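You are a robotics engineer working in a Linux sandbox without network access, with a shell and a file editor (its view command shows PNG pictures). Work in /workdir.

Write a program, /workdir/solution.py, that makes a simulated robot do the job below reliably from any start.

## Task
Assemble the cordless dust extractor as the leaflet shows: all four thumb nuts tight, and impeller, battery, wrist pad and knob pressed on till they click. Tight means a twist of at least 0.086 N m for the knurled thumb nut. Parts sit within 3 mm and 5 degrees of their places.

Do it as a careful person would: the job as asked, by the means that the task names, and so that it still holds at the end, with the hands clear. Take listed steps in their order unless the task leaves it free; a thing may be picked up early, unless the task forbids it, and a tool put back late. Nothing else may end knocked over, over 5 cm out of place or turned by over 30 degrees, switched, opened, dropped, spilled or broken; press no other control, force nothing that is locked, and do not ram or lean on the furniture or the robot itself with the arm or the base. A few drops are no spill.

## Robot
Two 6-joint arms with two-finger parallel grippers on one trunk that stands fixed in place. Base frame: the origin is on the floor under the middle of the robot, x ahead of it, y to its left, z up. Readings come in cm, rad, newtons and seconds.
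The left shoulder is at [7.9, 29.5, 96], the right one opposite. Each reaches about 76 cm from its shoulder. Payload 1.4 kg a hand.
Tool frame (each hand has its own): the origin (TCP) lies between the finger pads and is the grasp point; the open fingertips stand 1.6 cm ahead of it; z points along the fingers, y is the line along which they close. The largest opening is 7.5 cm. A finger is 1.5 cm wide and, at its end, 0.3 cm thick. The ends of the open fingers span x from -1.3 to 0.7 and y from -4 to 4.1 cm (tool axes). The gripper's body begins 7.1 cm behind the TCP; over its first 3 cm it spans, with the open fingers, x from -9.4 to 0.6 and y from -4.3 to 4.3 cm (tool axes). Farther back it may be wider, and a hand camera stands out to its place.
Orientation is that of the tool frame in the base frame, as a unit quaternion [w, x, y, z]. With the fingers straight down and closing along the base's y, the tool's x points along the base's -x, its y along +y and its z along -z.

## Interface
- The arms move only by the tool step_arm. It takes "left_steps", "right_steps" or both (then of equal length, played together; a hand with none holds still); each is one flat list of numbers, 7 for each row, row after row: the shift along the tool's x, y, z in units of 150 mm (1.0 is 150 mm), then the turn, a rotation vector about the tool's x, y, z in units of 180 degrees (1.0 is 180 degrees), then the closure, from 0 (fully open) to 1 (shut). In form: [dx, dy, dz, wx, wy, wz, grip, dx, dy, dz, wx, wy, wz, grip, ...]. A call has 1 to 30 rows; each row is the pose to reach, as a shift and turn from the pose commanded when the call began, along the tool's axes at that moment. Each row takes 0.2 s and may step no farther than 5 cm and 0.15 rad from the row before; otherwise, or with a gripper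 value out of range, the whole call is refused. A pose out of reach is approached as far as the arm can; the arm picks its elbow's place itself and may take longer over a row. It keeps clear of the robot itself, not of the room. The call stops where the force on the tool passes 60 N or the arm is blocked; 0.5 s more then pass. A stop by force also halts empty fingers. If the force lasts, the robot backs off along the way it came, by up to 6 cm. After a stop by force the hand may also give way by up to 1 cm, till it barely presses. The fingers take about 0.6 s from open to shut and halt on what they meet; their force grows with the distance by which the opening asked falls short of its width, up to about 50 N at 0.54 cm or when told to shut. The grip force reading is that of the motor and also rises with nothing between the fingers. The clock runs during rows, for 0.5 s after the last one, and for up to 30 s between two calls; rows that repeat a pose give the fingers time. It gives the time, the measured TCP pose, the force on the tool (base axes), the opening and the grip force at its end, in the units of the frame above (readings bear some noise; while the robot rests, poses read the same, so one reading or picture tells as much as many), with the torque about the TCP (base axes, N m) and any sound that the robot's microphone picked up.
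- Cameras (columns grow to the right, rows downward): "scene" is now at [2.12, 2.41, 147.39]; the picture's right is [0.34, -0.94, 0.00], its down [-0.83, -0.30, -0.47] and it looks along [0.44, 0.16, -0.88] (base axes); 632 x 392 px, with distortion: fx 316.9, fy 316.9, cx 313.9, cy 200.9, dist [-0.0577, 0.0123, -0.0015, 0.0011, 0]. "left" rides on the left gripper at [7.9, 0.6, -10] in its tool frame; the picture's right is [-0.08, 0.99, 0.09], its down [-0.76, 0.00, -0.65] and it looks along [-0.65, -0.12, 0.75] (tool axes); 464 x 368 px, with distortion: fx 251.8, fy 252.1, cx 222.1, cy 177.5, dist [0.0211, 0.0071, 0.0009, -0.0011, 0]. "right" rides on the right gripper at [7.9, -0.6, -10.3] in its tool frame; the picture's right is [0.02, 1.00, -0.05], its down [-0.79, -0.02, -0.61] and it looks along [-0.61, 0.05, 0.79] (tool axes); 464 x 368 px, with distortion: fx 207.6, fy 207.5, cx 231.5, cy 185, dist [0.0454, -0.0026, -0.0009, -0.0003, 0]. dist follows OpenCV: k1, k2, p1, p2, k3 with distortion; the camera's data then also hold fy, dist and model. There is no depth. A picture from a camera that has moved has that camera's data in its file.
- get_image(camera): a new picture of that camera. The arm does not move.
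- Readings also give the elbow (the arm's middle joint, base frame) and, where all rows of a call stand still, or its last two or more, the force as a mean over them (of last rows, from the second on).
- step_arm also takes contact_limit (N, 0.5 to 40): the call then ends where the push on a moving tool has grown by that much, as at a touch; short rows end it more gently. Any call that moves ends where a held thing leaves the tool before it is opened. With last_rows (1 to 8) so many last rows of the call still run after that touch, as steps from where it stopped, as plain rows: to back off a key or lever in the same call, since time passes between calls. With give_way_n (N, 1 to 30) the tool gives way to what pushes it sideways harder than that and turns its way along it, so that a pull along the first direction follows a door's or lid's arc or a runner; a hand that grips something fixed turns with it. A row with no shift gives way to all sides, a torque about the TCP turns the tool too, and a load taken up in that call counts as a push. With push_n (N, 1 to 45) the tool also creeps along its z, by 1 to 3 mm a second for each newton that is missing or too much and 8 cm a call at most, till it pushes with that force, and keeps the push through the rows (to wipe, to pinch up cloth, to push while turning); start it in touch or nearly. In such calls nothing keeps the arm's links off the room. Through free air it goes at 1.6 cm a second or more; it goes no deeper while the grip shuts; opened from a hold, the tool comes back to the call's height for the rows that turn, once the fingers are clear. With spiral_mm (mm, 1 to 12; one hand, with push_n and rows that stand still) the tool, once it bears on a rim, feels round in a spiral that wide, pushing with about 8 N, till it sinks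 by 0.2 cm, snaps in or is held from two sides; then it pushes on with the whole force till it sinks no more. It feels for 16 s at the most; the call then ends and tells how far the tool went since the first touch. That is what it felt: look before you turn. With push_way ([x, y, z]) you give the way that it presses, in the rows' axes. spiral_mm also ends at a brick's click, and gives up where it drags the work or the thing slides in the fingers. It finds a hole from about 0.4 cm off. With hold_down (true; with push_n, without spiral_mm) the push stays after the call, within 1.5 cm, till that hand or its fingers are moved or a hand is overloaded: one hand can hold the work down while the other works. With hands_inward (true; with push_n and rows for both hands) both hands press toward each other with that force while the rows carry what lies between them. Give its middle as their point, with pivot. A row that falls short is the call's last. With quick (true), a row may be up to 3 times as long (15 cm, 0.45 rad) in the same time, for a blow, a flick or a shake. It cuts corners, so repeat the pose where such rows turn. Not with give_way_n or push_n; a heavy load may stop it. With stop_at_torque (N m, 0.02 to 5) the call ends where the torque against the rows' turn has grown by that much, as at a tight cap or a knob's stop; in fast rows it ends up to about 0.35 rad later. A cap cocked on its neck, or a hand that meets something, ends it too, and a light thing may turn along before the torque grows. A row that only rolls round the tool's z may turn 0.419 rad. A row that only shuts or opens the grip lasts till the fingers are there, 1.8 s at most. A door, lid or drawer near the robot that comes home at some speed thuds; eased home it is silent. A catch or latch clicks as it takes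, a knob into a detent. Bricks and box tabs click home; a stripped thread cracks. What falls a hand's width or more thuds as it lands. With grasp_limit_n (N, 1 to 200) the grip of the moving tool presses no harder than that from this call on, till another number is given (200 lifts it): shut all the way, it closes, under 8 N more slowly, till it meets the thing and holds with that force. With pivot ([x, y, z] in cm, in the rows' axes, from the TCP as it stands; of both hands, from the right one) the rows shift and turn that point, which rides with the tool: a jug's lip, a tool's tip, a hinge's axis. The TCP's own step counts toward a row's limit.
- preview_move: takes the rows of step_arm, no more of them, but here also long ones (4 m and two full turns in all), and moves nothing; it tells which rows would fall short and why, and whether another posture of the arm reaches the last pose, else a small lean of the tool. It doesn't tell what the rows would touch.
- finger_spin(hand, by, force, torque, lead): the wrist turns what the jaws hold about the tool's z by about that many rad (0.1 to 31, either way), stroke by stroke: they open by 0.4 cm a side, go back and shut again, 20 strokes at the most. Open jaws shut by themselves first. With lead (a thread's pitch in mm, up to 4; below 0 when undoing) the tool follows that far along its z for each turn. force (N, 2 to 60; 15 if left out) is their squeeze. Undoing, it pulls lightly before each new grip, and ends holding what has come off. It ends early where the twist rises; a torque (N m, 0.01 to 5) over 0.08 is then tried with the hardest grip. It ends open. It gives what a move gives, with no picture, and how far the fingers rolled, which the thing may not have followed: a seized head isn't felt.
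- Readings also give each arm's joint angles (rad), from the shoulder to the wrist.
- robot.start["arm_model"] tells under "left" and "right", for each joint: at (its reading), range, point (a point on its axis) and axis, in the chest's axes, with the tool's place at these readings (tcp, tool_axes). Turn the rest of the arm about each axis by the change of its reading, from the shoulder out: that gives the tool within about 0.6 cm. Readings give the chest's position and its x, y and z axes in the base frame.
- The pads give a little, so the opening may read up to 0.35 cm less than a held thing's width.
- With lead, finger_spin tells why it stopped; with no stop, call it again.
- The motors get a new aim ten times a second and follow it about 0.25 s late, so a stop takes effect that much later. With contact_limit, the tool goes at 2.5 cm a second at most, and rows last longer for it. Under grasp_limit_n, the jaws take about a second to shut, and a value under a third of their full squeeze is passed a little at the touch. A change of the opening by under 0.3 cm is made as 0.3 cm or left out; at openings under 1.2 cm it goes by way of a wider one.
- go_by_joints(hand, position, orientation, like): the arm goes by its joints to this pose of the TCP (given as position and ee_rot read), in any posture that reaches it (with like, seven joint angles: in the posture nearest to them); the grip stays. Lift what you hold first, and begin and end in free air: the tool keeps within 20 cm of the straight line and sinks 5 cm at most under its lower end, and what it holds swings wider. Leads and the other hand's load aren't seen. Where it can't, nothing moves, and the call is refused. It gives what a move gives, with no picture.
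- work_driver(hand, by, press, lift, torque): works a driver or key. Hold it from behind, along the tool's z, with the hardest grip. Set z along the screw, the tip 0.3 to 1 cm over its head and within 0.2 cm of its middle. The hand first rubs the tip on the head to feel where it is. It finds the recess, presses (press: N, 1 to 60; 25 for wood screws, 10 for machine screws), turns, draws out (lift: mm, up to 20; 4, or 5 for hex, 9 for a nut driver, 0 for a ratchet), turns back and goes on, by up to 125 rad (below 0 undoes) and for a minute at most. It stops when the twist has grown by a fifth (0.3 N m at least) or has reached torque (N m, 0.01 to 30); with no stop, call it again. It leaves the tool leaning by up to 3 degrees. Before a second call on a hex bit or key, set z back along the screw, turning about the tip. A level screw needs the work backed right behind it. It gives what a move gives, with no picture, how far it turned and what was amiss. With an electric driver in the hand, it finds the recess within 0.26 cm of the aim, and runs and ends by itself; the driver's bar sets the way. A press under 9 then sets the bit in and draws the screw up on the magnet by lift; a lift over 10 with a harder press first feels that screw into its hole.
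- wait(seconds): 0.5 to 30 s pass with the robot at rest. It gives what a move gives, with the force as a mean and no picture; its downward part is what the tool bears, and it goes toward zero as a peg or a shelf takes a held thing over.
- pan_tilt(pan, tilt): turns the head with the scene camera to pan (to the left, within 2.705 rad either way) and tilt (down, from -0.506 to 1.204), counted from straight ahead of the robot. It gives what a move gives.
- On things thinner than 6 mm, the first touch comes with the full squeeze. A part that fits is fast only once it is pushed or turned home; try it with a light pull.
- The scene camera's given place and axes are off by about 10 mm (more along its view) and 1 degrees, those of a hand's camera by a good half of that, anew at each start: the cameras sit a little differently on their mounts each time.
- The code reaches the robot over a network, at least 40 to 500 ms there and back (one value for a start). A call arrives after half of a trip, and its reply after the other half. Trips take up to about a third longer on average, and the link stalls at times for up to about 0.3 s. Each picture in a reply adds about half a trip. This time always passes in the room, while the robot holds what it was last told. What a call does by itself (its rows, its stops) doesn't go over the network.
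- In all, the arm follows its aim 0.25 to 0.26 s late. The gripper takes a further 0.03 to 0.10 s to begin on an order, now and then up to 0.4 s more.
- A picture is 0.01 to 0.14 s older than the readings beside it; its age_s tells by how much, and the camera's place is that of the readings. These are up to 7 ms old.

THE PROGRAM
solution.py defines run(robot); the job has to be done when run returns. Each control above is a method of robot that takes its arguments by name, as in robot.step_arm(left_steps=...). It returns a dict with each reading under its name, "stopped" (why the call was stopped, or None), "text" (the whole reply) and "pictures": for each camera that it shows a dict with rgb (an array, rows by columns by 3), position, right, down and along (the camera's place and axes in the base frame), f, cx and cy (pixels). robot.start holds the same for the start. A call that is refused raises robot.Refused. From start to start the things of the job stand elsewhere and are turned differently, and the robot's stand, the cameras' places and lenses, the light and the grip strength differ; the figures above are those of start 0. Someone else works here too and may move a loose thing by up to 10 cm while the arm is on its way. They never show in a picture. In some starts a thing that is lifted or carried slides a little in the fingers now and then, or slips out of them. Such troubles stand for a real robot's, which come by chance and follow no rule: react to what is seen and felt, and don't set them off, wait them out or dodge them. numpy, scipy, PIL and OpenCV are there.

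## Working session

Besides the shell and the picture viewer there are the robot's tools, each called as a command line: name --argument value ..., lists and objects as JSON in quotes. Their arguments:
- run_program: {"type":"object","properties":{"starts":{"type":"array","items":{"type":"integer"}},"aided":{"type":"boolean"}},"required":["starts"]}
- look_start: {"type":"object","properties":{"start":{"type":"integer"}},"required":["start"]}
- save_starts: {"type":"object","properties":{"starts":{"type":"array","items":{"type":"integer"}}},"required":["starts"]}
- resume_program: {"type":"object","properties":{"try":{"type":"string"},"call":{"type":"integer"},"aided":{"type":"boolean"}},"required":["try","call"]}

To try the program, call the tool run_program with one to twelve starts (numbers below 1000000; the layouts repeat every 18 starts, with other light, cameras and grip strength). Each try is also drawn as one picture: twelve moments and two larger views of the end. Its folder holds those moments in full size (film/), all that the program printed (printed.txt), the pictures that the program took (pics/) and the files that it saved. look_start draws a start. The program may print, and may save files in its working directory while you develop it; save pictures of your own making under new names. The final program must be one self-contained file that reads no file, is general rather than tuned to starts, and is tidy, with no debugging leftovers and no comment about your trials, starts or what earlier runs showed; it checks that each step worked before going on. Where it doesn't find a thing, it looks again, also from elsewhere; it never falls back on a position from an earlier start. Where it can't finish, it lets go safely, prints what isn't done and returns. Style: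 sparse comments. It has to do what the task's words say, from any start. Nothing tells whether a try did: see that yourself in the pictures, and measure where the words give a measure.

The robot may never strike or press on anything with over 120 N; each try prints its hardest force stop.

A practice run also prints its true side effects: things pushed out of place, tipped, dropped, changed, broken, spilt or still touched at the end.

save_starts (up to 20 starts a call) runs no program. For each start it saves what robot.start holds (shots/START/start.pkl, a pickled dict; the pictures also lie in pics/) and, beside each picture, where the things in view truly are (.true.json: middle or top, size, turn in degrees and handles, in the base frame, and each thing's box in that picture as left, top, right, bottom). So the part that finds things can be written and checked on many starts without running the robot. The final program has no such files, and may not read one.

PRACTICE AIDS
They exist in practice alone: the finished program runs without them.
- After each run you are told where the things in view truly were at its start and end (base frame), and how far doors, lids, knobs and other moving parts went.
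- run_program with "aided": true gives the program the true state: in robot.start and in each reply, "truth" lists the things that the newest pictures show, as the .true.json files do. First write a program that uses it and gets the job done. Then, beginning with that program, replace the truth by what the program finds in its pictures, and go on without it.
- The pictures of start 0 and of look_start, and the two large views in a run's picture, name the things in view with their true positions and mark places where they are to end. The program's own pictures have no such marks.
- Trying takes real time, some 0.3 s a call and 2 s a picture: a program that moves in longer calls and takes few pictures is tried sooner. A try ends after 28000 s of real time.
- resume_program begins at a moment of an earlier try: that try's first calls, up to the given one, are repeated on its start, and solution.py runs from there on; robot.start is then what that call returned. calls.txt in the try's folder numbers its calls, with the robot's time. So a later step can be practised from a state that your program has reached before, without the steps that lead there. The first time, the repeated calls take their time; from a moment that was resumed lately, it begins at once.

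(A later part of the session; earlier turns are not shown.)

```bash
cd /workdir && mkdir -p dev && cat > dev/base0.py <<'EOF'
import numpy as np, cv2, time, pickle, os
from scipy.spatial.transform import Rotation as Rot
def q2R(q): return Rot.from_quat([q[1],q[2],q[3],q[0]]).as_matrix()
def R2q(R):
    q=Rot.from_matrix(R).as_quat(); return [q[3],q[0],q[1],q[2]]
def rv(v): return Rot.from_rotvec(v).as_matrix()
def lg(R): return Rot.from_matrix(R).as_rotvec()
DOWN=np.diag([-1.,1,-1])
def ori(yaw=0,pitch=0,roll=0):
    return rv([0,0,np.radians(yaw)])@rv([0,-np.radians(pitch),0])@rv([np.radians(roll),0,0])@DOWN
LOG=[]
class Arm:
    def __init__(s,robot,name):
        s.robot=robot; s.n=name; s.r=robot.start
        s.p=np.array(s.r[name+'_position']); s.R=q2R(s.r[name+'_ee_rot']); s.g=0.
    @property
    def mp(s): return np.array(s.r[s.n+'_position'])
    @property
    def mR(s): return q2R(s.r[s.n+'_ee_rot'])
    def go(s,p=None,R=None,g=None,v=3.,w=.13,hold=0,**kw):
        p=s.p if p is None else np.array(p,float); R=s.R if R is None else R; g=s.g if g is None else g
        n=int(max(1,np.ceil(np.linalg.norm(p-s.p)/v),np.ceil(np.linalg.norm(lg(s.R.T@R))/w)))
        p0,R0=s.p,s.R; d=lg(R0.T@R)
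        P=[(p0+(p-p0)*k/n,R0@rv(d*k/n)) for k in range(1,n+1)]+[(p,R)]*hold
        while P:
            c,P=P[:30],P[30:]
            rows=[]
            for a,b in c: rows+=list(s.R.T@(a-s.p)/15)+list(lg(s.R.T@b)/np.pi)+[g]
            s.r=s.robot.step_arm(**{s.n+'_steps':[float(x) for x in rows]},**kw)
            s.p,s.R=c[-1]; s.g=g
            if s.r['stopped']: print('STOP',s.r['stopped']); break
        print(s.n,'cmd',s.p.round(2),'err',(s.mp-s.p).round(2),np.degrees(lg(s.mR@s.R.T)).round(2),'F',s.r[s.n+'_wrist_force'],'w',s.r[s.n+'_grip_width'],'t',s.r['clock'])
        return s.r
    def pic(s,tag=''):
        r=s.robot.get_image(camera=s.n); LOG.append((tag,r)); return r
def save(): pickle.dump(LOG,open('log.pkl','wb'))
EOF
cat dev/base0.py - > solution.py <<'EOF'
def run(robot):
    print(os.getcwd(), [a for a in dir(robot) if not a.startswith('_')])
    L=Arm(robot,'left'); R=Arm(robot,'right')
    t=time.time()
    r=R.go([30,-45,102],ori(0)); print(time.time()-t, r.keys(), r['pictures'].keys()); print(r['text'])
    L.go([30,45,102],ori(0))
    t=time.time(); r=robot.get_image(camera='scene'); LOG.append(('scene',r)); print(time.time()-t); print(r['text'])
    for y in (18,10,2,-6):
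        for z,x in ((101,52),(94,50),(88,48)):
            L.go([x,y,z],ori(0,25)); L.pic('leaf')
        L.go([44,y,100],ori(0,25))
    print(time.time()-t)
    save()
EOF
python3 -c "
import pickle,numpy as np
d=pickle.load(open('shots/4/start.pkl','rb'));p=d['pictures']['scene']
for u,v in ((210,125),(365,118)):
    r=p['along']+p['right']*(u-p['cx'])/p['f']+p['down']*(v-p['cy'])/p['f']; print(p['position']+r*(73.5-p['position'][2])/r[2])
"
```

```text
[53.75556094 22.13252898 73.5       ]
[ 52.347418   -17.08451078  73.5       ]
```

```bash
cd /workdir && python3 -c "
import pickle,numpy as np
d=pickle.load(open('shots/1/start.pkl','rb'));p=d['pictures']['scene']
def ray(u,v): return p['along']+p['right']*(u-p['cx'])/p['f']+p['down']*(v-p['cy'])/p['f']
def at(u,v,z): r=ray(u,v); return p['position']+r*(z-p['position'][2])/r[2]
a,b=at(259,142,75),at(405,140,75);print(a,b,np.linalg.norm(a-b))
for z in (85,90,93,95,100):
    a,b=at(245,27,z),at(415,26,z);print(a,b,np.linalg.norm(a-b))
"
```

```text
[63.34212474 18.82629476 75.        ] [ 64.14880078 -24.55337865  75.        ] 43.387173117450914
[104.13760299  25.86680198  85.        ] [104.75300692 -30.87356673  85.        ] 56.743705929602505
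[96.04453345 23.80142335 90.        ] [ 96.61079941 -28.40841448  90.        ] 52.212908586133764
[91.18869172 22.56219617 93.        ] [ 91.7254749  -26.92932313  93.        ] 49.49443018005253
[87.9514639  21.73604471 95.        ] [ 88.46859189 -25.94326224  95.        ] 47.68211124266503
[ 79.85839435  19.67066608 100.        ] [ 80.32638438 -23.47810999 100.        ] 43.151313899196296
```

```bash
cd /workdir && cat dev/base0.py - > solution.py <<'EOF'
def run(robot):
    print(os.getcwd(), [a for a in dir(robot) if not a.startswith('_')])
    L=Arm(robot,'left'); R=Arm(robot,'right')
    t=time.time()
    r=R.go([28,-45,102],ori(0)); print(time.time()-t, r.keys(), r['pictures'].keys()); print(r['text'])
    L.go([28,45,102],ori(0))
    t=time.time(); r=robot.get_image(camera='scene'); LOG.append(('scene',r)); print(time.time()-t); print(r['text'])
    L.go([40,20,102],ori(0,22))
    n=np.array([-.84,0,.54]); u=np.array([.54,0,.84])
    for i,s in enumerate((26,18,11)):
        for y in (18,10,2,-6,-14)[::1 if i%2==0 else -1]:
            L.go(np.array([53,y,73.5])+u*s+n*5,ori(0,22)); L.pic('leaf')
    print(time.time()-t)
    save()
EOF
```

```text
(no output)
```

run_program --starts '[4]' --aided true

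```text
start 4: the program ran to its end; ended at 34 s after 34 calls; force stops 0; side effects: none; picture: runs/003_start4/film.png
truly, at the start (base frame, cm): extractor chassis middle [34.2, 5.1, 77.3], turned 89.0 degrees; rubber damper middle [40.6, 39.7, 74.8], turned -140.0 degrees; rubber damper middle [37.0, 41.1, 73.9], turned 75.0 degrees; rubber damper middle [19.3, 18.6, 73.9], turned 134.0 degrees; rubber damper middle [19.5, 14.1, 73.9], turned 136.0 degrees; fan frame middle [41.9, 19.5, 75.5], turned 168.0 degrees; extractor hood middle [43.9, 31.3, 78.5], turned 87.0 degrees; pleated filter middle [44.9, -12.7, 75.4], turned -74.0 degrees; top grille middle [41.7, -30.0, 75.3], turned 89.0 degrees; fan impeller middle [29.2, 23.4, 75.9], turned 67.0 degrees; knurled thumb nut middle [22.7, -9.4, 74.9], turned -133.0 degrees; knurled thumb nut middle [20.5, -36.7, 74.9], turned 82.0 degrees; knurled thumb nut middle [28.0, -27.4, 74.9], turned -20.0 degrees; knurled thumb nut middle [20.9, -33.4, 74.9], turned 106.0 degrees; battery pack middle [22.9, 35.9, 75.2], turned -65.0 degrees; wrist pad middle [29.9, -33.9, 76.0], turned 51.0 degrees
truly, at the end (base frame, cm): extractor chassis middle [34.2, 5.1, 77.3], turned 89.0 degrees; rubber damper middle [40.6, 39.7, 74.8], turned -140.0 degrees; rubber damper middle [37.0, 41.1, 73.9], turned 75.0 degrees; rubber damper middle [19.5, 14.1, 73.9], turned 136.0 degrees; fan frame middle [41.9, 19.5, 75.5], turned 168.0 degrees; extractor hood middle [43.9, 31.3, 78.5], turned 87.0 degrees; pleated filter middle [44.9, -12.7, 75.4], turned -74.0 degrees; top grille middle [41.7, -30.0, 75.3], turned 89.0 degrees; fan impeller middle [29.2, 23.4, 75.9], turned 67.0 degrees; knurled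 thumb nut middle [22.7, -9.4, 74.9], turned -133.0 degrees; knurled thumb nut middle [20.5, -36.7, 74.9], turned 82.0 degrees; knurled thumb nut middle [28.0, -27.4, 74.9], turned -20.0 degrees; knurled thumb nut middle [20.9, -33.4, 74.9], turned 106.0 degrees; battery pack middle [22.9, 35.9, 75.2], turned -65.0 degrees; wrist pad middle [29.9, -33.9, 76.0], turned 51.0 degrees; speed knob middle [18.9, -17.5, 74.1], turned -32.0 degrees
]
left_grip_width: 7.49
left_grasp_force: 0.1
left_joint angles: [0.494, 0.183, 0.0, 1.695, 1.26, 1.581, 0.48]
left_elbow: [12.0, 26.8, 122.01]
right_position: [27.88, -44.74, 101.84]
right_ee_rot: [0.003, 0.014, 1.0, -0.011]
right_wrist_force: [-3.6, 2.1, -2.9]
right_wrist_torque: [-0.02, -0.03, -0.04]
right_grip_width: 7.49
right_grasp_force: 0.0
right_joint angles: [-0.506, 0.108, 0.0, 1.557, 1.461, 1.587, -0.478]
right_elbow: [10.29, -32.39, 122.2]
right joints allow a turn about the tool's z of: [2.793, -1.571]
chest position: [-0.01, 0.0, 96.01]
chest axes: [[1.0, 0.0, 0.0], [0.0, 1.0, 0.0], [0.0, 0.0, 1.0]]
head pan, tilt: [-0.089, 1.159]
left cmd [ 28.  45. 102.] err [ 0.05 -0.06 -0.2 ] [ 1.15 -0.57  1.37] F [-3.3, -2.3, -3.0] w 7.49 t 6.2
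0.74843430519104
taken
left cmd [ 40.  20. 102.] err [-0.91  0.25 -0.45] [-0.39  1.96 -1.59] F [-4.0, 1.6, -2.8] w 7.49 t 9.2
left cmd [62.84 18.   98.04] err [-6.67  0.49  1.69] [-0.51 -2.24  0.83] F [-3.0, -0.8, 0.5] w 7.49 t 11.2
left cmd [62.84 10.   98.04] err [-6.84  8.15  1.78] [-0.52 -2.35  0.25] F [-2.0, 1.0, 0.1] w 7.49 t 12.4
left cmd [62.84  2.   98.04] err [-6.96 14.99  1.82] [-0.7 -2.6 -0.6] F [1.4, 1.3, -0.2] w 7.49 t 13.9
left cmd [62.84 -6.   98.04] err [-7.74 22.38  0.39] [-0.23  0.32 -0.63] F [1.3, 0.6, 0.1] w 7.49 t 15.2
left cmd [ 62.84 -14.    98.04] err [-7.91 29.45  0.56] [-0.48 -0.15 -0.56] F [-2.1, 0.6, -0.8] w 7.49 t 16.6
left cmd [ 58.52 -14.    91.32] err [-8.67 29.75 -0.44] [ 0.72  3.36 -0.68] F [5.9, -1.4, -0.3] w 7.49 t 18.3
left cmd [58.52 -6.   91.32] err [-8.01 29.42 -0.48] [0.86 1.38 1.57] F [6.4, -0.6, 1.4] w 7.49 t 19.9
left cmd [58.52  2.   91.32] err [-7.93 29.55 -0.5 ] [0.57 1.38 1.28] F [7.6, 0.1, 0.3] w 7.49 t 21.7
left cmd [58.52 10.   91.32] err [-7.89 29.59  0.54] [ 0.62 -0.84  1.64] F [-3.6, -1.6, -1.4] w 7.49 t 23.3
left cmd [58.52 18.   91.32] err [-7.83 29.83  1.07] [ 1.09 -1.54  1.61] F [-6.8, -3.2, -2.0] w 7.49 t 25.0
left cmd [54.74 18.   85.44] err [-8.71 28.85 -0.69] [-1.19  3.23  0.7 ] F [6.0, 2.2, -0.4] w 7.49 t 26.6
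left cmd [54.74 10.   85.44] err [-7.95 29.41 -0.25] [-1.22  1.25 -1.52] F [5.6, 0.9, 0.3] w 7.49 t 28.5
left cmd [54.74  2.   85.44] err [-7.91 29.24 -0.27] [-0.84  1.27 -1.68] F [5.9, 0.9, -0.7] w 7.49 t 30.1
left cmd [54.74 -6.   85.44] err [-8.38 29.42 -0.33] [-0.5   1.25 -1.62] F [-0.7, -0.1, -0.7] w 7.49 t 31.8
left cmd [ 54.74 -14.    85.44] err [-7.71 29.19  1.05] [-1.22 -1.43 -1.52] F [-6.3, 1.5, -0.5] w 7.49 t 33.5
19.170071840286255
```

```bash
cd /workdir && ls runs/003_start4 runs/003_start4/pics runs/003_start4/film | head -90; head -30 runs/003_start4/printed.txt; cat runs/003_start4/calls.txt | cut -c1-300 | head -12; python3 -c "
import pickle
L=pickle.load(open('runs/003_start4/log.pkl','rb'))
print(L[1][1].keys()); print(L[1][1]['text']); print(L[1][1]['truth'])"
```

```text
runs/003_start4:
calls.txt
film
film.png
log.pkl
pics
printed.txt
solution.py

runs/003_start4/film:
00_0s.png
01_6s.png
02_6s.png
03_6s.png
04_12s.png
05_18s.png
06_18s.png
07_23s.png
08_28s.png
09_34s.png
10_34s.png
11_34s.png

runs/003_start4/pics:
000_left.json
000_left.png
000_right.json
000_right.png
000_scene.json
000_scene.png
004_scene.json
004_scene.png
007_left.json
007_left.png
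010_left.json
010_left.png
012_left.json
012_left.png
014_left.json
014_left.png
016_left.json
016_left.png
019_left.json
019_left.png
021_left.json
021_left.png
023_left.json
023_left.png
026_left.json
026_left.png
028_left.json
028_left.png
030_left.json
030_left.png
033_left.json
033_left.png
035_left.json
035_left.png
037_left.json
037_left.png
039_left.json
039_left.png
/workdir/runs/003_start4 ['Refused', 'start']
right cmd [ 28. -45. 102.] err [-0.12  0.26 -0.16] [-1.26 -0.34 -1.6 ] F [-3.6, 2.1, -2.9] w 7.49 t 3.3
1.5343189239501953 dict_keys(['stopped', 'text', 'clock', 'left_position', 'left_ee_rot', 'left_wrist_force', 'left_wrist_torque', 'left_grip_width', 'left_grasp_force', 'left_joint angles', 'left_elbow', 'right_position', 'right_ee_rot', 'right_wrist_force', 'right_wrist_torque', 'right_grip_width', 'right_grasp_force', 'right_joint angles', 'right_elbow', "right joints allow a turn about the tool's z of", 'chest position', 'chest axes', 'head pan, tilt', 'truth', 'pictures']) dict_keys([])
clock: 3.3
left_position: [29.94, 15.02, 96.2]
left_ee_rot: [0.004, 0.007, 1.0, 0.004]
left_wrist_force: [-0.2, 0.2, -0.2]
left_wrist_torque: [-0.05, 0.03, 0.01]
left_grip_width: 7.49
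left_grasp_force: 0.1
left_joint angles: [0.494, 0.183, 0.0, 1.695, 1.26, 1.581, 0.48]
left_elbow: [12.0, 26.8, 122.01]
right_position: [27.88, -44.74, 101.84]
right_ee_rot: [0.003, 0.014, 1.0, -0.011]
right_wrist_force: [-3.6, 2.1, -2.9]
right_wrist_torque: [-0.02, -0.03, -0.04]
right_grip_width: 7.49
right_grasp_force: 0.0
right_joint angles: [-0.506, 0.108, 0.0, 1.557, 1.461, 1.587, -0.478]
right_elbow: [10.29, -32.39, 122.2]
right joints allow a turn about the tool's z of: [2.793, -1.571]
chest position: [-0.01, 0.0, 96.01]
chest axes: [[1.0, 0.0, 0.0], [0.0, 1.0, 0.0], [0.0, 0.0, 1.0]]
head pan, tilt: [-0.089, 1.159]
left cmd [ 28.  45. 102.] err [ 0.05 -0.06 -0.2 ] [ 1.15 -0.57  1.37] F [-3.3, -2.3, -3.0] w 7.49 t 6.2
0.74843430519104
taken
left cmd [ 40.  20. 102.] err [-0.91  0.25 -0.45] [-0.39  1.96 -1.59] F [-4.0, 1.6, -2.8] w 7.49 t 9.2
left cmd [62.84 18.   98.04] err [-6.67  0.49  1.69] [-0.51 -2.24  0.83] F [-3.0, -0.8, 0.5] w 7.49 t 11.2
left cmd [62.84 10.   98.04] err [-6.84  8.15  1.78] [-0.52 -2.35  0.25] F [-2.0, 1.0, 0.1] w 7.49 t 12.4
1 3.3 s step_arm
2 6.2 s step_arm
3 6.4 s get_image
4 9.2 s step_arm
5 11.2 s step_arm
6 11.4 s get_image
7 12.4 s step_arm
8 12.6 s get_image
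9 13.9 s step_arm
10 14.2 s get_image
11 15.2 s step_arm
12 15.4 s get_image
dict_keys(['stopped', 'text', 'taken', 'truth', 'pictures'])
taken
[{'name': 'extractor chassis', 'centre': [34.2, 5.1, 77.3], 'size': [13.4, 18.4, 6.0], 'yaw': 89.0, 'tilt': 0, 'foot_top_z': [74.3, 80.2]}, {'name': 'rubber damper', 'centre': [40.6, 39.7, 74.8], 'size': [1.4, 1.4, 1.0], 'yaw': -140.0, 'tilt': 0, 'foot_top_z': [74.3, 75.3]}, {'name': 'rubber damper', 'centre': [37.0, 41.1, 73.9], 'size': [1.4, 1.4, 1.0], 'yaw': 75.0, 'tilt': 0, 'foot_top_z': [73.4, 74.4]}, {'name': 'rubber damper', 'centre': [19.3, 18.6, 73.9], 'size': [1.4, 1.4, 1.0], 'yaw': 134.0, 'tilt': 0, 'foot_top_z': [73.4, 74.4]}, {'name': 'rubber damper', 'centre': [19.5, 14.1, 73.9], 'size': [1.4, 1.4, 1.0], 'yaw': 136.0, 'tilt': 0, 'foot_top_z': [73.4, 74.4]}, {'name': 'fan frame', 'centre': [41.9, 19.5, 75.5], 'size': [8.1, 8.1, 2.5], 'yaw': 168.0, 'tilt': 0, 'foot_top_z': [74.3, 76.8]}, {'name': 'extractor hood', 'centre': [43.9, 31.3, 78.5], 'size': [11.6, 11.6, 8.4], 'yaw': 87.0, 'tilt': 0, 'foot_top_z': [74.3, 82.7]}, {'name': 'pleated filter', 'centre': [44.9, -12.7, 75.4], 'size': [10.8, 10.8, 2.2], 'yaw': -74.0, 'tilt': 0, 'foot_top_z': [74.3, 76.5]}, {'name': 'top grille', 'centre': [41.7, -30.0, 75.3], 'size': [11.6, 11.6, 2.1], 'yaw': 89.0, 'tilt': 0, 'foot_top_z': [74.3, 76.4]}, {'name': 'fan impeller', 'centre': [29.2, 23.4, 75.9], 'size': [7.2, 7.2, 3.2], 'yaw': 67.0, 'tilt': 1, 'foot_top_z': [74.3, 77.5]}, {'name': 'knurled thumb nut', 'centre': [22.7, -9.4, 74.9], 'size': [1.8, 1.7, 1.3], 'yaw': -133.0, 'tilt': 0, 'foot_top_z': [74.3, 75.6]}, {'name': 'knurled thumb nut', 'centre': [20.5, -36.7, 74.9], 'size': [1.8, 1.7, 1.3], 'yaw': 82.0, 'tilt': 0, 'foot_top_z': [74.3, 75.6]}, {'name': 'knurled thumb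 nut', 'centre': [28.0, -27.4, 74.9], 'size': [1.8, 1.7, 1.3], 'yaw': -20.0, 'tilt': 0, 'foot_top_z': [74.3, 75.6]}, {'name': 'knurled thumb nut', 'centre': [20.9, -33.4, 74.9], 'size': [1.8, 1.7, 1.3], 'yaw': 106.0, 'tilt': 0, 'foot_top_z': [74.3, 75.6]}, {'name': 'battery pack', 'centre': [22.9, 35.9, 75.2], 'size': [6.9, 3.7, 1.9], 'yaw': -65.0, 'tilt': 0, 'foot_top_z': [74.3, 76.2]}, {'name': 'wrist pad', 'centre': [29.9, -33.9, 76.0], 'size': [8.3, 5.1, 3.5], 'yaw': 51.0, 'tilt': 0, 'foot_top_z': [74.3, 77.8]}]
```

View /workdir/runs/003_start4/film.png

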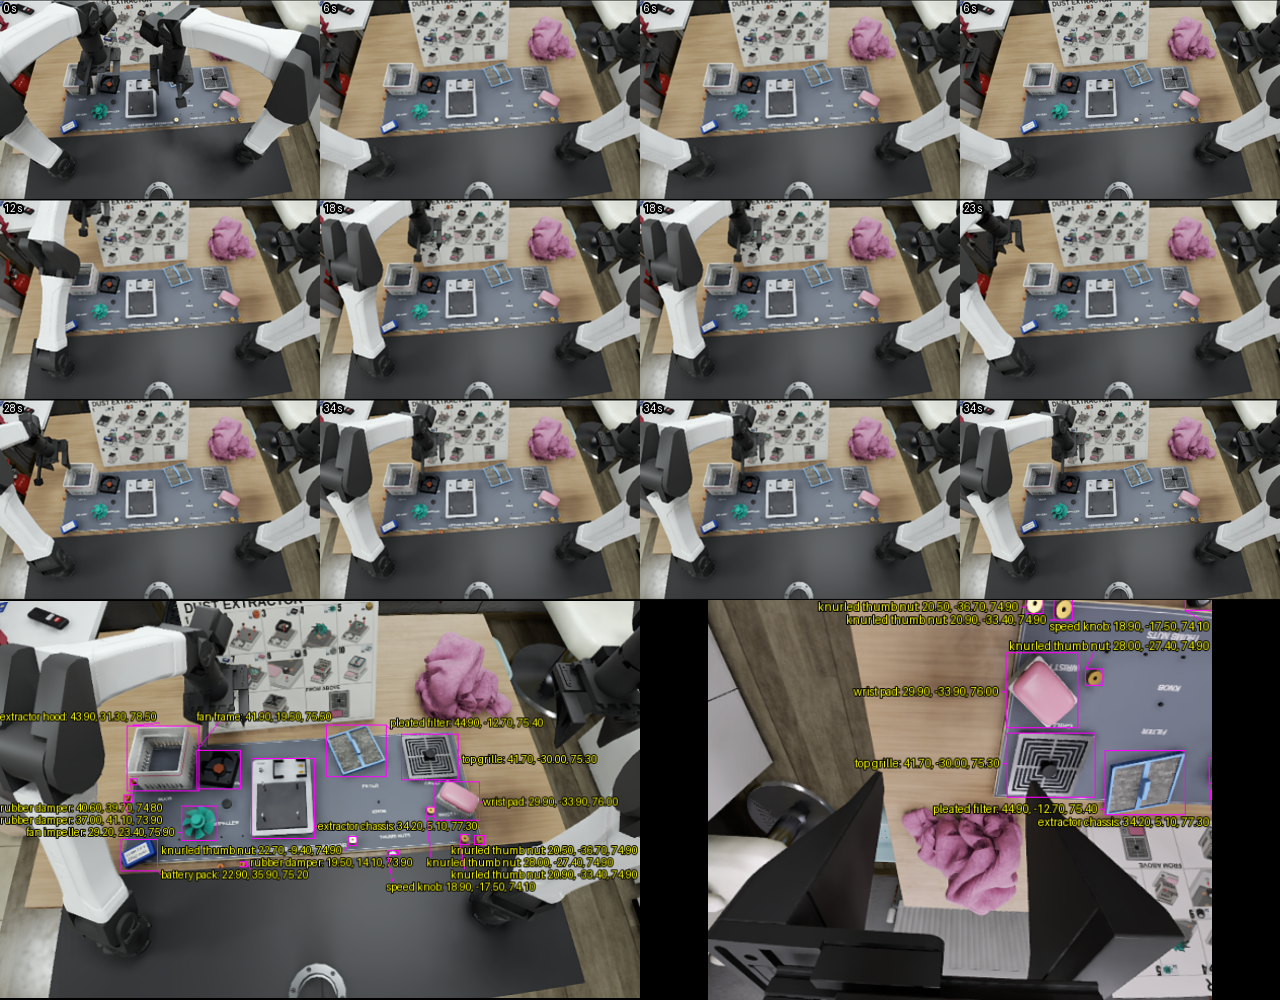

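```bash
cd /workdir && cat > dev/kin_check.py <<'EOF'
import pickle,numpy as np
from scipy.spatial.transform import Rotation as Rot
np.set_printoptions(precision=3,suppress=True,linewidth=150)
for s in (0,4,9):
  d=pickle.load(open(f'shots/{s}/start.pkl','rb'))
  for h in ('left','right'):
    m=d['arm_model'][h]
    at=np.array(m['at']);P=np.array(m['point']);A=np.array(m['axis'])
    q=np.array([0,0,0,np.pi/2,np.pi/2,np.pi/2,0])
    R=np.eye(3);t=np.zeros(3);out=[]
    for i in range(7):
        if i==2: continue
        out.append(np.r_[R@P[i]+t,R@A[i]])
        Ri=Rot.from_rotvec(A[i]/np.linalg.norm(A[i])*(q[i]-at[i])).as_matrix()
        t=t+R@(P[i]-Ri@P[i]);R=R@Ri
    if s==0: print(h);print(np.array(out))
    print(R@m['tcp']+t,(R@np.array(m['tool_axes']).T).T.ravel())
EOF
python3 dev/kin_check.py
```

```text
left
[[ 6.    30.    -4.09   0.     0.    -1.   ]
 [ 7.997 29.996  0.    -0.     1.     0.   ]
 [ 7.999 29.999 26.403 -0.     1.    -0.   ]
 [32.497 30.003 32.405 -0.     1.    -0.   ]
 [36.444 29.999 25.001  1.     0.     0.   ]
 [32.499 30.005 21.475 -0.    -0.     1.   ]]
[28.099 29.999  8.368] [-1.  0.  0. -0.  1.  0.  0.  0. -1.]
right
[[  6.    -30.     -4.09    0.      0.      1.   ]
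 [  7.998 -30.001   0.      0.      1.      0.   ]
 [  8.008 -29.997  26.397   0.      1.     -0.   ]
 [ 32.499 -30.002  32.398   0.      1.     -0.   ]
 [ 36.45  -30.004  24.997  -1.      0.      0.   ]
 [ 32.504 -29.998  21.468  -0.     -0.     -1.   ]]
[ 28.096 -29.999   8.363] [-1.  0.  0.  0.  1. -0. -0. -0. -1.]
[28.095 30.002  8.374] [-1.  0. -0. -0.  1.  0.  0.  0. -1.]
[ 28.1   -30.007   8.369] [-1. -0.  0. -0.  1. -0. -0. -0. -1.]
[28.102 30.002  8.375] [-1.  0. -0.  0.  1.  0.  0.  0. -1.]
[ 28.099 -30.004   8.37 ] [-1. -0. -0. -0.  1. -0.  0. -0. -1.]
```

```bash
cd /workdir && cat >> dev/base0.py <<'EOF'
LO=np.array([-2.583,-1.536,.035,-1.536,.035,-2.059]); HI=np.array([3.019,2.059,3.054,1.536,3.107,2.059])
L1=26.4; L2=np.hypot(24.5,6); A2=np.arctan2(6,24.5)
def fk(h,q):
    sg=1 if h=='left' else -1
    R=rv([0,0,-sg*q[0]]); p=np.array([6,30*sg,96.])+R@[2,0,0]
    R=R@rv([0,q[1],0]); p=p+R@[0,0,26.4]
    R=R@rv([0,q[2]-np.pi/2,0]); p=p+R@[24.5,0,6]
    R=R@rv([0,q[3]-np.pi/2,0]); p=p+R@[0,0,-7.4]
    R=R@rv([sg*(q[4]-np.pi/2),0,0])@rv([0,0,sg*q[5]])
    return p+R@[-4.4,0,-16.63],R@DOWN
def ik(h,p,R):
    sg=1 if h=='left' else -1
    M=R@DOWN; W=p-M@[-4.4,0,-16.63]-[6,30*sg,96.]
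    a=np.arctan2(W[1],W[0]); M=rv([0,0,-a])@M
    b,c,d=Rot.from_matrix(M).as_euler('YXZ')
    r=np.hypot(W[0],W[1])-2+7.4*np.sin(b); z=W[2]+7.4*np.cos(b)
    D=np.hypot(r,z)
    if D>L1+L2-.05: return None
    e=np.arccos((D*D-L1*L1-L2*L2)/(2*L1*L2))
    q1=np.arctan2(r,z)-np.arctan2(L2*np.sin(e),L1+L2*np.cos(e)); q2=e+A2
    q=np.array([-sg*a,q1,q2,b-q1-q2+np.pi,sg*c+np.pi/2,sg*d])
    return q if (q>LO).all() and (q<HI).all() else None
EOF
cat dev/base0.py - > solution.py <<'EOF'
def run(robot):
    L=Arm(robot,'left'); R=Arm(robot,'right')
    R.go([28,-45,102],ori(0))
    n=np.array([-.84,0,.54]); u=np.array([.54,0,.84])
    for A,ys in ((L,(18,10,3)),(R,(-13,-5,2))):
        A.go([40,ys[0],100],ori(0,32))
        for i,s in enumerate((25,18,12)):
            for y in ys[::1 if i%2==0 else -1]:
                p=np.array([53,y,73.5])+u*s+n*3.5
                O=ori(0,(38,32,25)[i])
                while ik(A.n,p+[1,0,0],O) is None: p[0]-=.5
                r=A.go(p,O); A.pic('leaf')
        A.go([40,ys[0],100],ori(0,32))
        A.go([28,45*np.sign(ys[0]),102],ori(0))
    r=L.go([70,45,102]); print(r['text'])
    print(robot.preview_move(left_steps=[-1,0,0,0,0,0,0]))
    save()
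EOF
python3 -c "
exec(open('dev/base0.py').read())
d=pickle.load(open('shots/4/start.pkl','rb'))
for h in ('left','right'):
    q=np.delete(d[h+'_joint angles'],2);p,R=fk(h,q);print(p,d[h+'_position'],ik(h,p,R),q,lg(R.T@q2R(d[h+'_ee_rot'])))
"
```

```text
[29.90623698 15.01071534 96.20587961] [29.94, 15.01, 96.2] [0.494 0.183 1.695 1.26  1.581 0.48 ] [0.494 0.183 1.695 1.26  1.581 0.48 ] [-6.63843511e-04 -4.51278398e-05  2.05555667e-05]
[26.49462182 -6.87243507 96.13239001] [26.5, -6.86, 96.11] [0.757 0.265 1.597 1.283 1.585 0.742] [0.757 0.265 1.597 1.283 1.585 0.742] [ 0.00128311 -0.00081383 -0.0009748 ]
```

run_program --starts '[4]' --aided true

```text
start 4: the program ran to its end; ended at 52 s after 45 calls; force stops 0; side effects: none; picture: runs/004_start4/film.png
truly, at the start (base frame, cm): extractor chassis middle [34.2, 5.1, 77.3], turned 89.0 degrees; rubber damper middle [40.6, 39.7, 74.8], turned -140.0 degrees; rubber damper middle [37.0, 41.1, 73.9], turned 75.0 degrees; rubber damper middle [19.3, 18.6, 73.9], turned 134.0 degrees; rubber damper middle [19.5, 14.1, 73.9], turned 136.0 degrees; fan frame middle [41.9, 19.5, 75.5], turned 168.0 degrees; extractor hood middle [43.9, 31.3, 78.5], turned 87.0 degrees; pleated filter middle [44.9, -12.7, 75.4], turned -74.0 degrees; top grille middle [41.7, -30.0, 75.3], turned 89.0 degrees; fan impeller middle [29.2, 23.4, 75.9], turned 67.0 degrees; knurled thumb nut middle [22.7, -9.4, 74.9], turned -133.0 degrees; knurled thumb nut middle [20.5, -36.7, 74.9], turned 82.0 degrees; knurled thumb nut middle [28.0, -27.4, 74.9], turned -20.0 degrees; knurled thumb nut middle [20.9, -33.4, 74.9], turned 106.0 degrees; battery pack middle [22.9, 35.9, 75.2], turned -65.0 degrees;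 wrist pad middle [29.9, -33.9, 76.0], turned 51.0 degrees
truly, at the end (base frame, cm): extractor chassis middle [34.2, 5.1, 77.3], turned 89.0 degrees; rubber damper middle [40.6, 39.7, 74.8], turned -140.0 degrees; rubber damper middle [37.0, 41.1, 73.9], turned 75.0 degrees; rubber damper middle [19.5, 14.1, 73.9], turned 136.0 degrees; fan frame middle [41.9, 19.5, 75.5], turned 168.0 degrees; extractor hood middle [43.9, 31.3, 78.5], turned 87.0 degrees; pleated filter middle [44.9, -12.7, 75.4], turned -74.0 degrees; top grille middle [41.7, -30.0, 75.3], turned 89.0 degrees; fan impeller middle [29.2, 23.4, 75.9], turned 67.0 degrees; knurled thumb nut middle [22.7, -9.4, 74.9], turned -133.0 degrees; knurled thumb nut middle [20.5, -36.7, 74.9], turned 82.0 degrees; knurled thumb nut middle [28.0, -27.4, 74.9], turned -20.0 degrees; knurled thumb nut middle [20.9, -33.4, 74.9], turned 106.0 degrees; battery pack middle [22.9, 35.9, 75.2], turned -65.0 degrees; wrist pad middle [29.9, -33.9, 76.0], turned 51.0 degrees; speed knob middle [18.9, -17.5, 74.1], turned -32.0 degrees
y [0.367, -0.367, 0.0] rad about the base axes)', 'left hand would fall short': 'row 1 (row 1: joint 4 at its end (1 is at the shoulder); short by 14.1 cm and 0.0 rad; no clear posture reaches the last pose from here; it does with the tool turned by [0.367, -0.367, 0.0] rad about the base axes)', 'truth': [{'name': 'extractor chassis', 'centre': [34.2, 5.1, 77.3], 'size': [13.4, 18.4, 6.0], 'yaw': 89.0, 'tilt': 0, 'foot_top_z': [74.3, 80.2]}, {'name': 'rubber damper', 'centre': [40.6, 39.7, 74.8], 'size': [1.4, 1.4, 1.0], 'yaw': -140.0, 'tilt': 0, 'foot_top_z': [74.3, 75.3]}, {'name': 'rubber damper', 'centre': [37.0, 41.1, 73.9], 'size': [1.4, 1.4, 1.0], 'yaw': 75.0, 'tilt': 0, 'foot_top_z':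 [73.4, 74.4]}, {'name': 'rubber damper', 'centre': [19.5, 14.1, 73.9], 'size': [1.4, 1.4, 1.0], 'yaw': 136.0, 'tilt': 0, 'foot_top_z': [73.4, 74.4]}, {'name': 'fan frame', 'centre': [41.9, 19.5, 75.5], 'size': [8.1, 8.1, 2.5], 'yaw': 168.0, 'tilt': 0, 'foot_top_z': [74.3, 76.8]}, {'name': 'extractor hood', 'centre': [43.9, 31.3, 78.5], 'size': [11.6, 11.6, 8.4], 'yaw': 87.0, 'tilt': 0, 'foot_top_z': [74.3, 82.7]}, {'name': 'pleated filter', 'centre': [44.9, -12.7, 75.4], 'size': [10.8, 10.8, 2.2], 'yaw': -74.0, 'tilt': 0, 'foot_top_z': [74.3, 76.5]}, {'name': 'top grille', 'centre': [41.7, -30.0, 75.3], 'size': [11.6, 11.6, 2.1], 'yaw': 89.0, 'tilt': 0, 'foot_top_z': [74.3, 76.4]}, {'name': 'fan impeller', 'centre': [29.2, 23.4, 75.9], 'size': [7.2, 7.2, 3.2], 'yaw': 67.0, 'tilt': 1, 'foot_top_z': [74.3, 77.5]}, {'name': 'knurled thumb nut', 'centre': [22.7, -9.4, 74.9], 'size': [1.8, 1.7, 1.3], 'yaw': -133.0, 'tilt': 0, 'foot_top_z': [74.3, 75.6]}, {'name': 'knurled thumb nut', 'centre': [20.5, -36.7, 74.9], 'size': [1.8, 1.7, 1.3], 'yaw': 82.0, 'tilt': 0, 'foot_top_z': [74.3, 75.6]}, {'name': 'knurled thumb nut', 'centre': [28.0, -27.4, 74.9], 'size': [1.8, 1.7, 1.3], 'yaw': -20.0, 'tilt': 0, 'foot_top_z': [74.3, 75.6]}, {'name': 'knurled thumb nut', 'centre': [20.9, -33.4, 74.9], 'size': [1.8, 1.7, 1.3], 'yaw': 106.0, 'tilt': 0, 'foot_top_z': [74.3, 75.6]}, {'name': 'battery pack', 'centre': [22.9, 35.9, 75.2], 'size': [6.9, 3.7, 1.9], 'yaw': -65.0, 'tilt': 0, 'foot_top_z': [74.3, 76.2]}, {'name': 'wrist pad', 'centre': [29.9, -33.9, 76.0], 'size': [8.3, 5.1, 3.5], 'yaw': 51.0, 'tilt': 0, 'foot_top_z': [74.3, 77.8]}, {'name': 'speed knob', 'centre': [18.9, -17.5, 74.1], 'size': [2.2, 2.1, 1.5], 'yaw': -32.0, 'tilt': 0, 'foot_top_z': [73.4, 74.9]}], 'pictures': {}}
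```

```bash
cd /workdir && cut -c1-200 runs/004_start4/printed.txt | grep -v "^right_\|^chest\|^left_[jeg]" ; cat > dev/sheet.py <<'EOF'
import sys,pickle,cv2,numpy as np
def sheet(ims,cols,out):
    h=max(i.shape[0] for i in ims);w=max(i.shape[1] for i in ims)
    ims=[cv2.copyMakeBorder(i,0,h-i.shape[0],0,w-i.shape[1],0) for i in ims]
    while len(ims)%cols: ims.append(ims[0]*0)
    cv2.imwrite(out,np.vstack([np.hstack(ims[i:i+cols]) for i in range(0,len(ims),cols)]))
EOF
python3 -c "
import sys;sys.path.insert(0,'dev')
from sheet import *
L=pickle.load(open('runs/004_start4/log.pkl','rb'))
ims=[list(r['pictures'].values())[0]['rgb'][::-1,::-1,::-1][60:] for t,r in L]
sheet(ims[:9],3,'v/a.png');sheet(ims[9:],3,'v/b.png')"
```

```text
right cmd [ 28. -45. 102.] err [-0.09  0.22 -0.17] [-1.26 -0.34 -1.6 ] F [-3.7, 2.0, -3.0] w 7.49 t 3.3
left cmd [ 40.  18. 100.] err [-0.67 -0.46 -0.5 ] [-0.47  2.68 -0.02] F [3.7, -2.6, 2.2] w 7.49 t 5.0
left cmd [63.06 18.   96.39] err [ 0.45 -0.31  0.53] [-0.41 -2.13  0.83] F [-7.5, 1.4, -3.2] w 7.49 t 7.3
left cmd [60.56 10.   96.39] err [ 0.06 -0.32  1.01] [-1.   -1.26 -1.68] F [-10.3, 3.9, -3.7] w 7.49 t 8.9
left cmd [56.56  3.   96.39] err [ 0.25 -0.44  0.71] [-1.36 -1.15 -1.68] F [0.6, 0.1, 0.1] w 7.49 t 10.6
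left cmd [56.78  3.   90.51] err [-0.16  0.01  0.09] [ 0.99 -0.77 -0.55] F [-5.5, 3.6, -2.5] w 7.49 t 12.1
left cmd [59.78 10.   90.51] err [-0.22  0.39 -1.63] [1.13 1.73 1.04] F [8.9, -3.9, 0.5] w 7.49 t 13.9
left cmd [59.78 18.   90.51] err [-0.38  0.24 -1.54] [1.01 2.34 1.48] F [7.9, -2.2, 0.9] w 7.49 t 15.6
left cmd [56.54 18.   85.47] err [-0.53  0.53 -1.25] [ 1.31  2.27 -0.06] F [6.5, -1.2, -1.9] w 7.49 t 17.0
left cmd [56.54 10.   85.47] err [ 0.24 -0.38  0.64] [-1.54 -1.38 -1.52] F [-8.8, 2.6, -1.6] w 7.49 t 18.7
left cmd [55.04  3.   85.47] err [ 0.15 -0.21  0.84] [-1.51 -0.9  -1.16] F [-8.7, 5.9, -0.8] w 7.49 t 20.4
left cmd [ 40.  18. 100.] err [ 0.93 -0.62  0.36] [-0.96 -1.35  0.44] F [2.5, -2.7, 2.1] w 7.49 t 23.3
left cmd [ 28.  45. 102.] err [ 0.18 -0.14 -0.38] [-0.   -1.37  1.72] F [-3.5, -2.7, -3.1] w 7.49 t 26.0
right cmd [ 40. -13. 100.] err [-1.03 -0.52 -0.45] [-0.17  2.45  1.86] F [-2.8, -3.7, -2.5] w 7.49 t 29.2
right cmd [ 61.56 -13.    96.39] err [-0.01  0.34  1.17] [ 0.84 -2.24 -1.04] F [-9.1, -1.9, -2.7] w 7.49 t 31.5
right cmd [58.06 -5.   96.39] err [-0.2   0.32  0.7 ] [ 0.75 -0.54  1.35] F [-9.6, -6.3, -4.7] w 7.49 t 33.4
right cmd [53.06  2.   96.39] err [-0.03  0.5   0.66] [ 1.21 -0.32  2.11] F [-7.0, -4.7, -3.4] w 7.49 t 35.0
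right cmd [53.28  2.   90.51] err [-0.15  0.05  1.42] [-0.47 -1.35  0.82] F [-1.7, -0.3, 1.0] w 7.49 t 36.6
right cmd [57.78 -5.   90.51] err [-0.04 -0.21  0.29] [-0.3  -0.05 -1.87] F [0.4, 0.9, 0.9] w 7.49 t 38.3
right cmd [ 59.78 -13.    90.51] err [-0.13 -0.31 -1.08] [-0.74  1.26 -2.  ] F [9.3, 3.6, 2.1] w 7.49 t 40.0
right cmd [ 56.54 -13.    85.47] err [-0.29 -0.77 -0.87] [-1.48  1.68 -0.21] F [6.8, 1.9, 0.1] w 7.49 t 41.4
right cmd [56.54 -5.   85.47] err [0.53 0.45 1.34] [ 1.85 -1.85  1.7 ] F [-8.6, -4.9, -1.0] w 7.49 t 43.1
right cmd [52.04  2.   85.47] err [0.1  0.38 1.1 ] [ 1.41 -0.54  1.6 ] F [-7.4, -5.8, -1.4] w 7.49 t 44.8
right cmd [ 40. -13. 100.] err [0.43 1.05 0.38] [ 1.89 -0.88  0.06] F [2.8, 2.7, 2.6] w 7.49 t 47.7
right cmd [ 28. -45. 102.] err [ 0.31  0.32 -0.23] [ 0.11 -0.92 -1.72] F [-4.0, 2.1, -3.9] w 7.49 t 50.8
left cmd [ 70.  45. 102.] err [-35.15   0.23  -0.44] [-0.23 -1.15 -0.57] F [-4.0, -1.5, -2.8] w 7.49 t 52.1
clock: 52.1
left_position: [34.85, 45.23, 101.56]
left_wrist_force: [-4.0, -1.5, -2.8]
left_wrist_torque: [-0.02, -0.07, -0.04]
left hand out of reach, approached as far as the arm can: row 3 (row 3: joint 4 at its end (1 is at the shoulder); short by 2.1 cm and 0.0 rad)
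left joints allow a turn about the tool's z of: [1.571, -2.618]
head pan, tilt: [-0.089, 1.159]
{'stopped': None, 'text': 'left hand would fall short: row 1 (row 1: joint 4 at its end (1 is at the shoulder); short by 14.1 cm and 0.0 rad; no clear posture reaches the last pose from here; it does 
```

View /workdir/v/a.png

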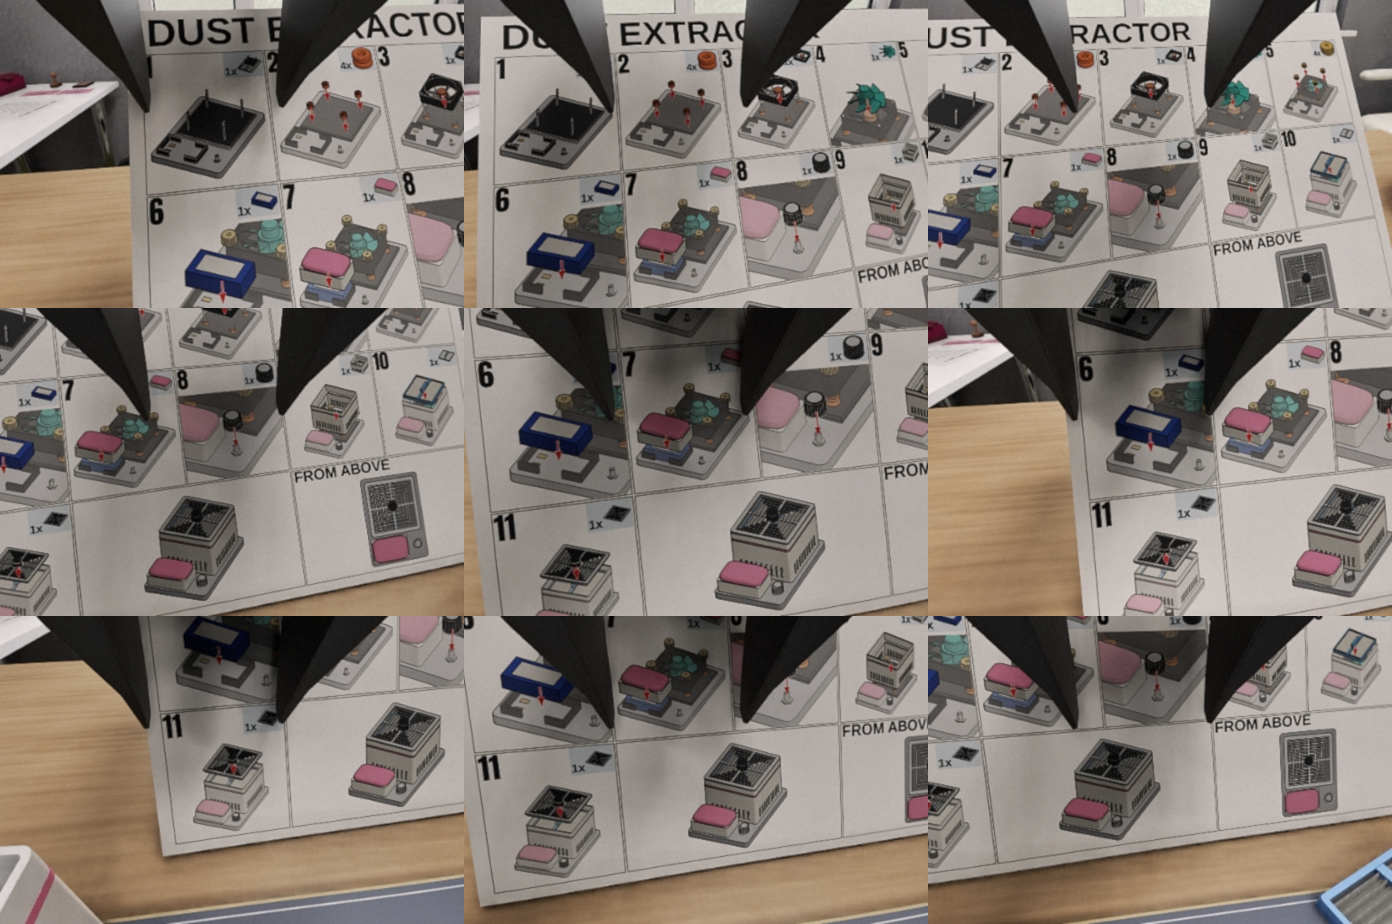

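View /workdir/v/b.png

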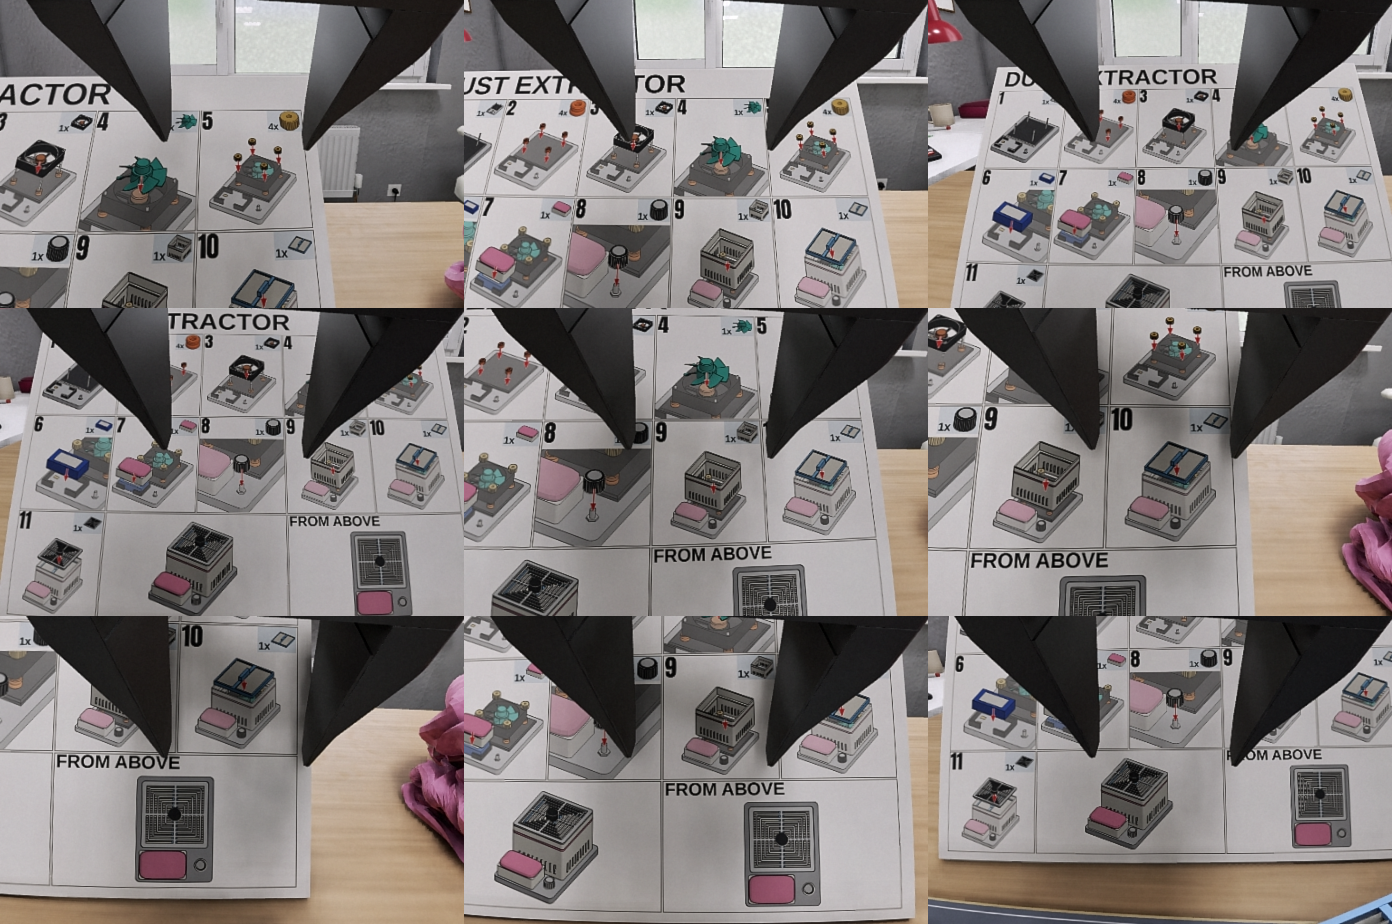

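```bash
cd /workdir && python3 -c "
import sys;sys.path.insert(0,'dev')
from sheet import *
a=cv2.imread('v/a.png');b=cv2.imread('v/b.png')
def c(im,x,y,r=62): 
    o=cv2.resize(im[y-r:y+r,x-r:x+r],(400,400),interpolation=cv2.INTER_CUBIC); return (255*(o/255.)**.7).astype('uint8')
sheet([c(a,208,125),c(b,45,175,45),c(b,135,185,55),c(b,250,175,50),c(a,225,248,58),c(a,350,248,58),c(b,590,500,55),c(b,1040,490,55),c(b,1160,490,55),c(a,555,830,55),c(a,770,550),c(b,172,825,58)],4,'v/c.png')"
```

```text
(no output)
```

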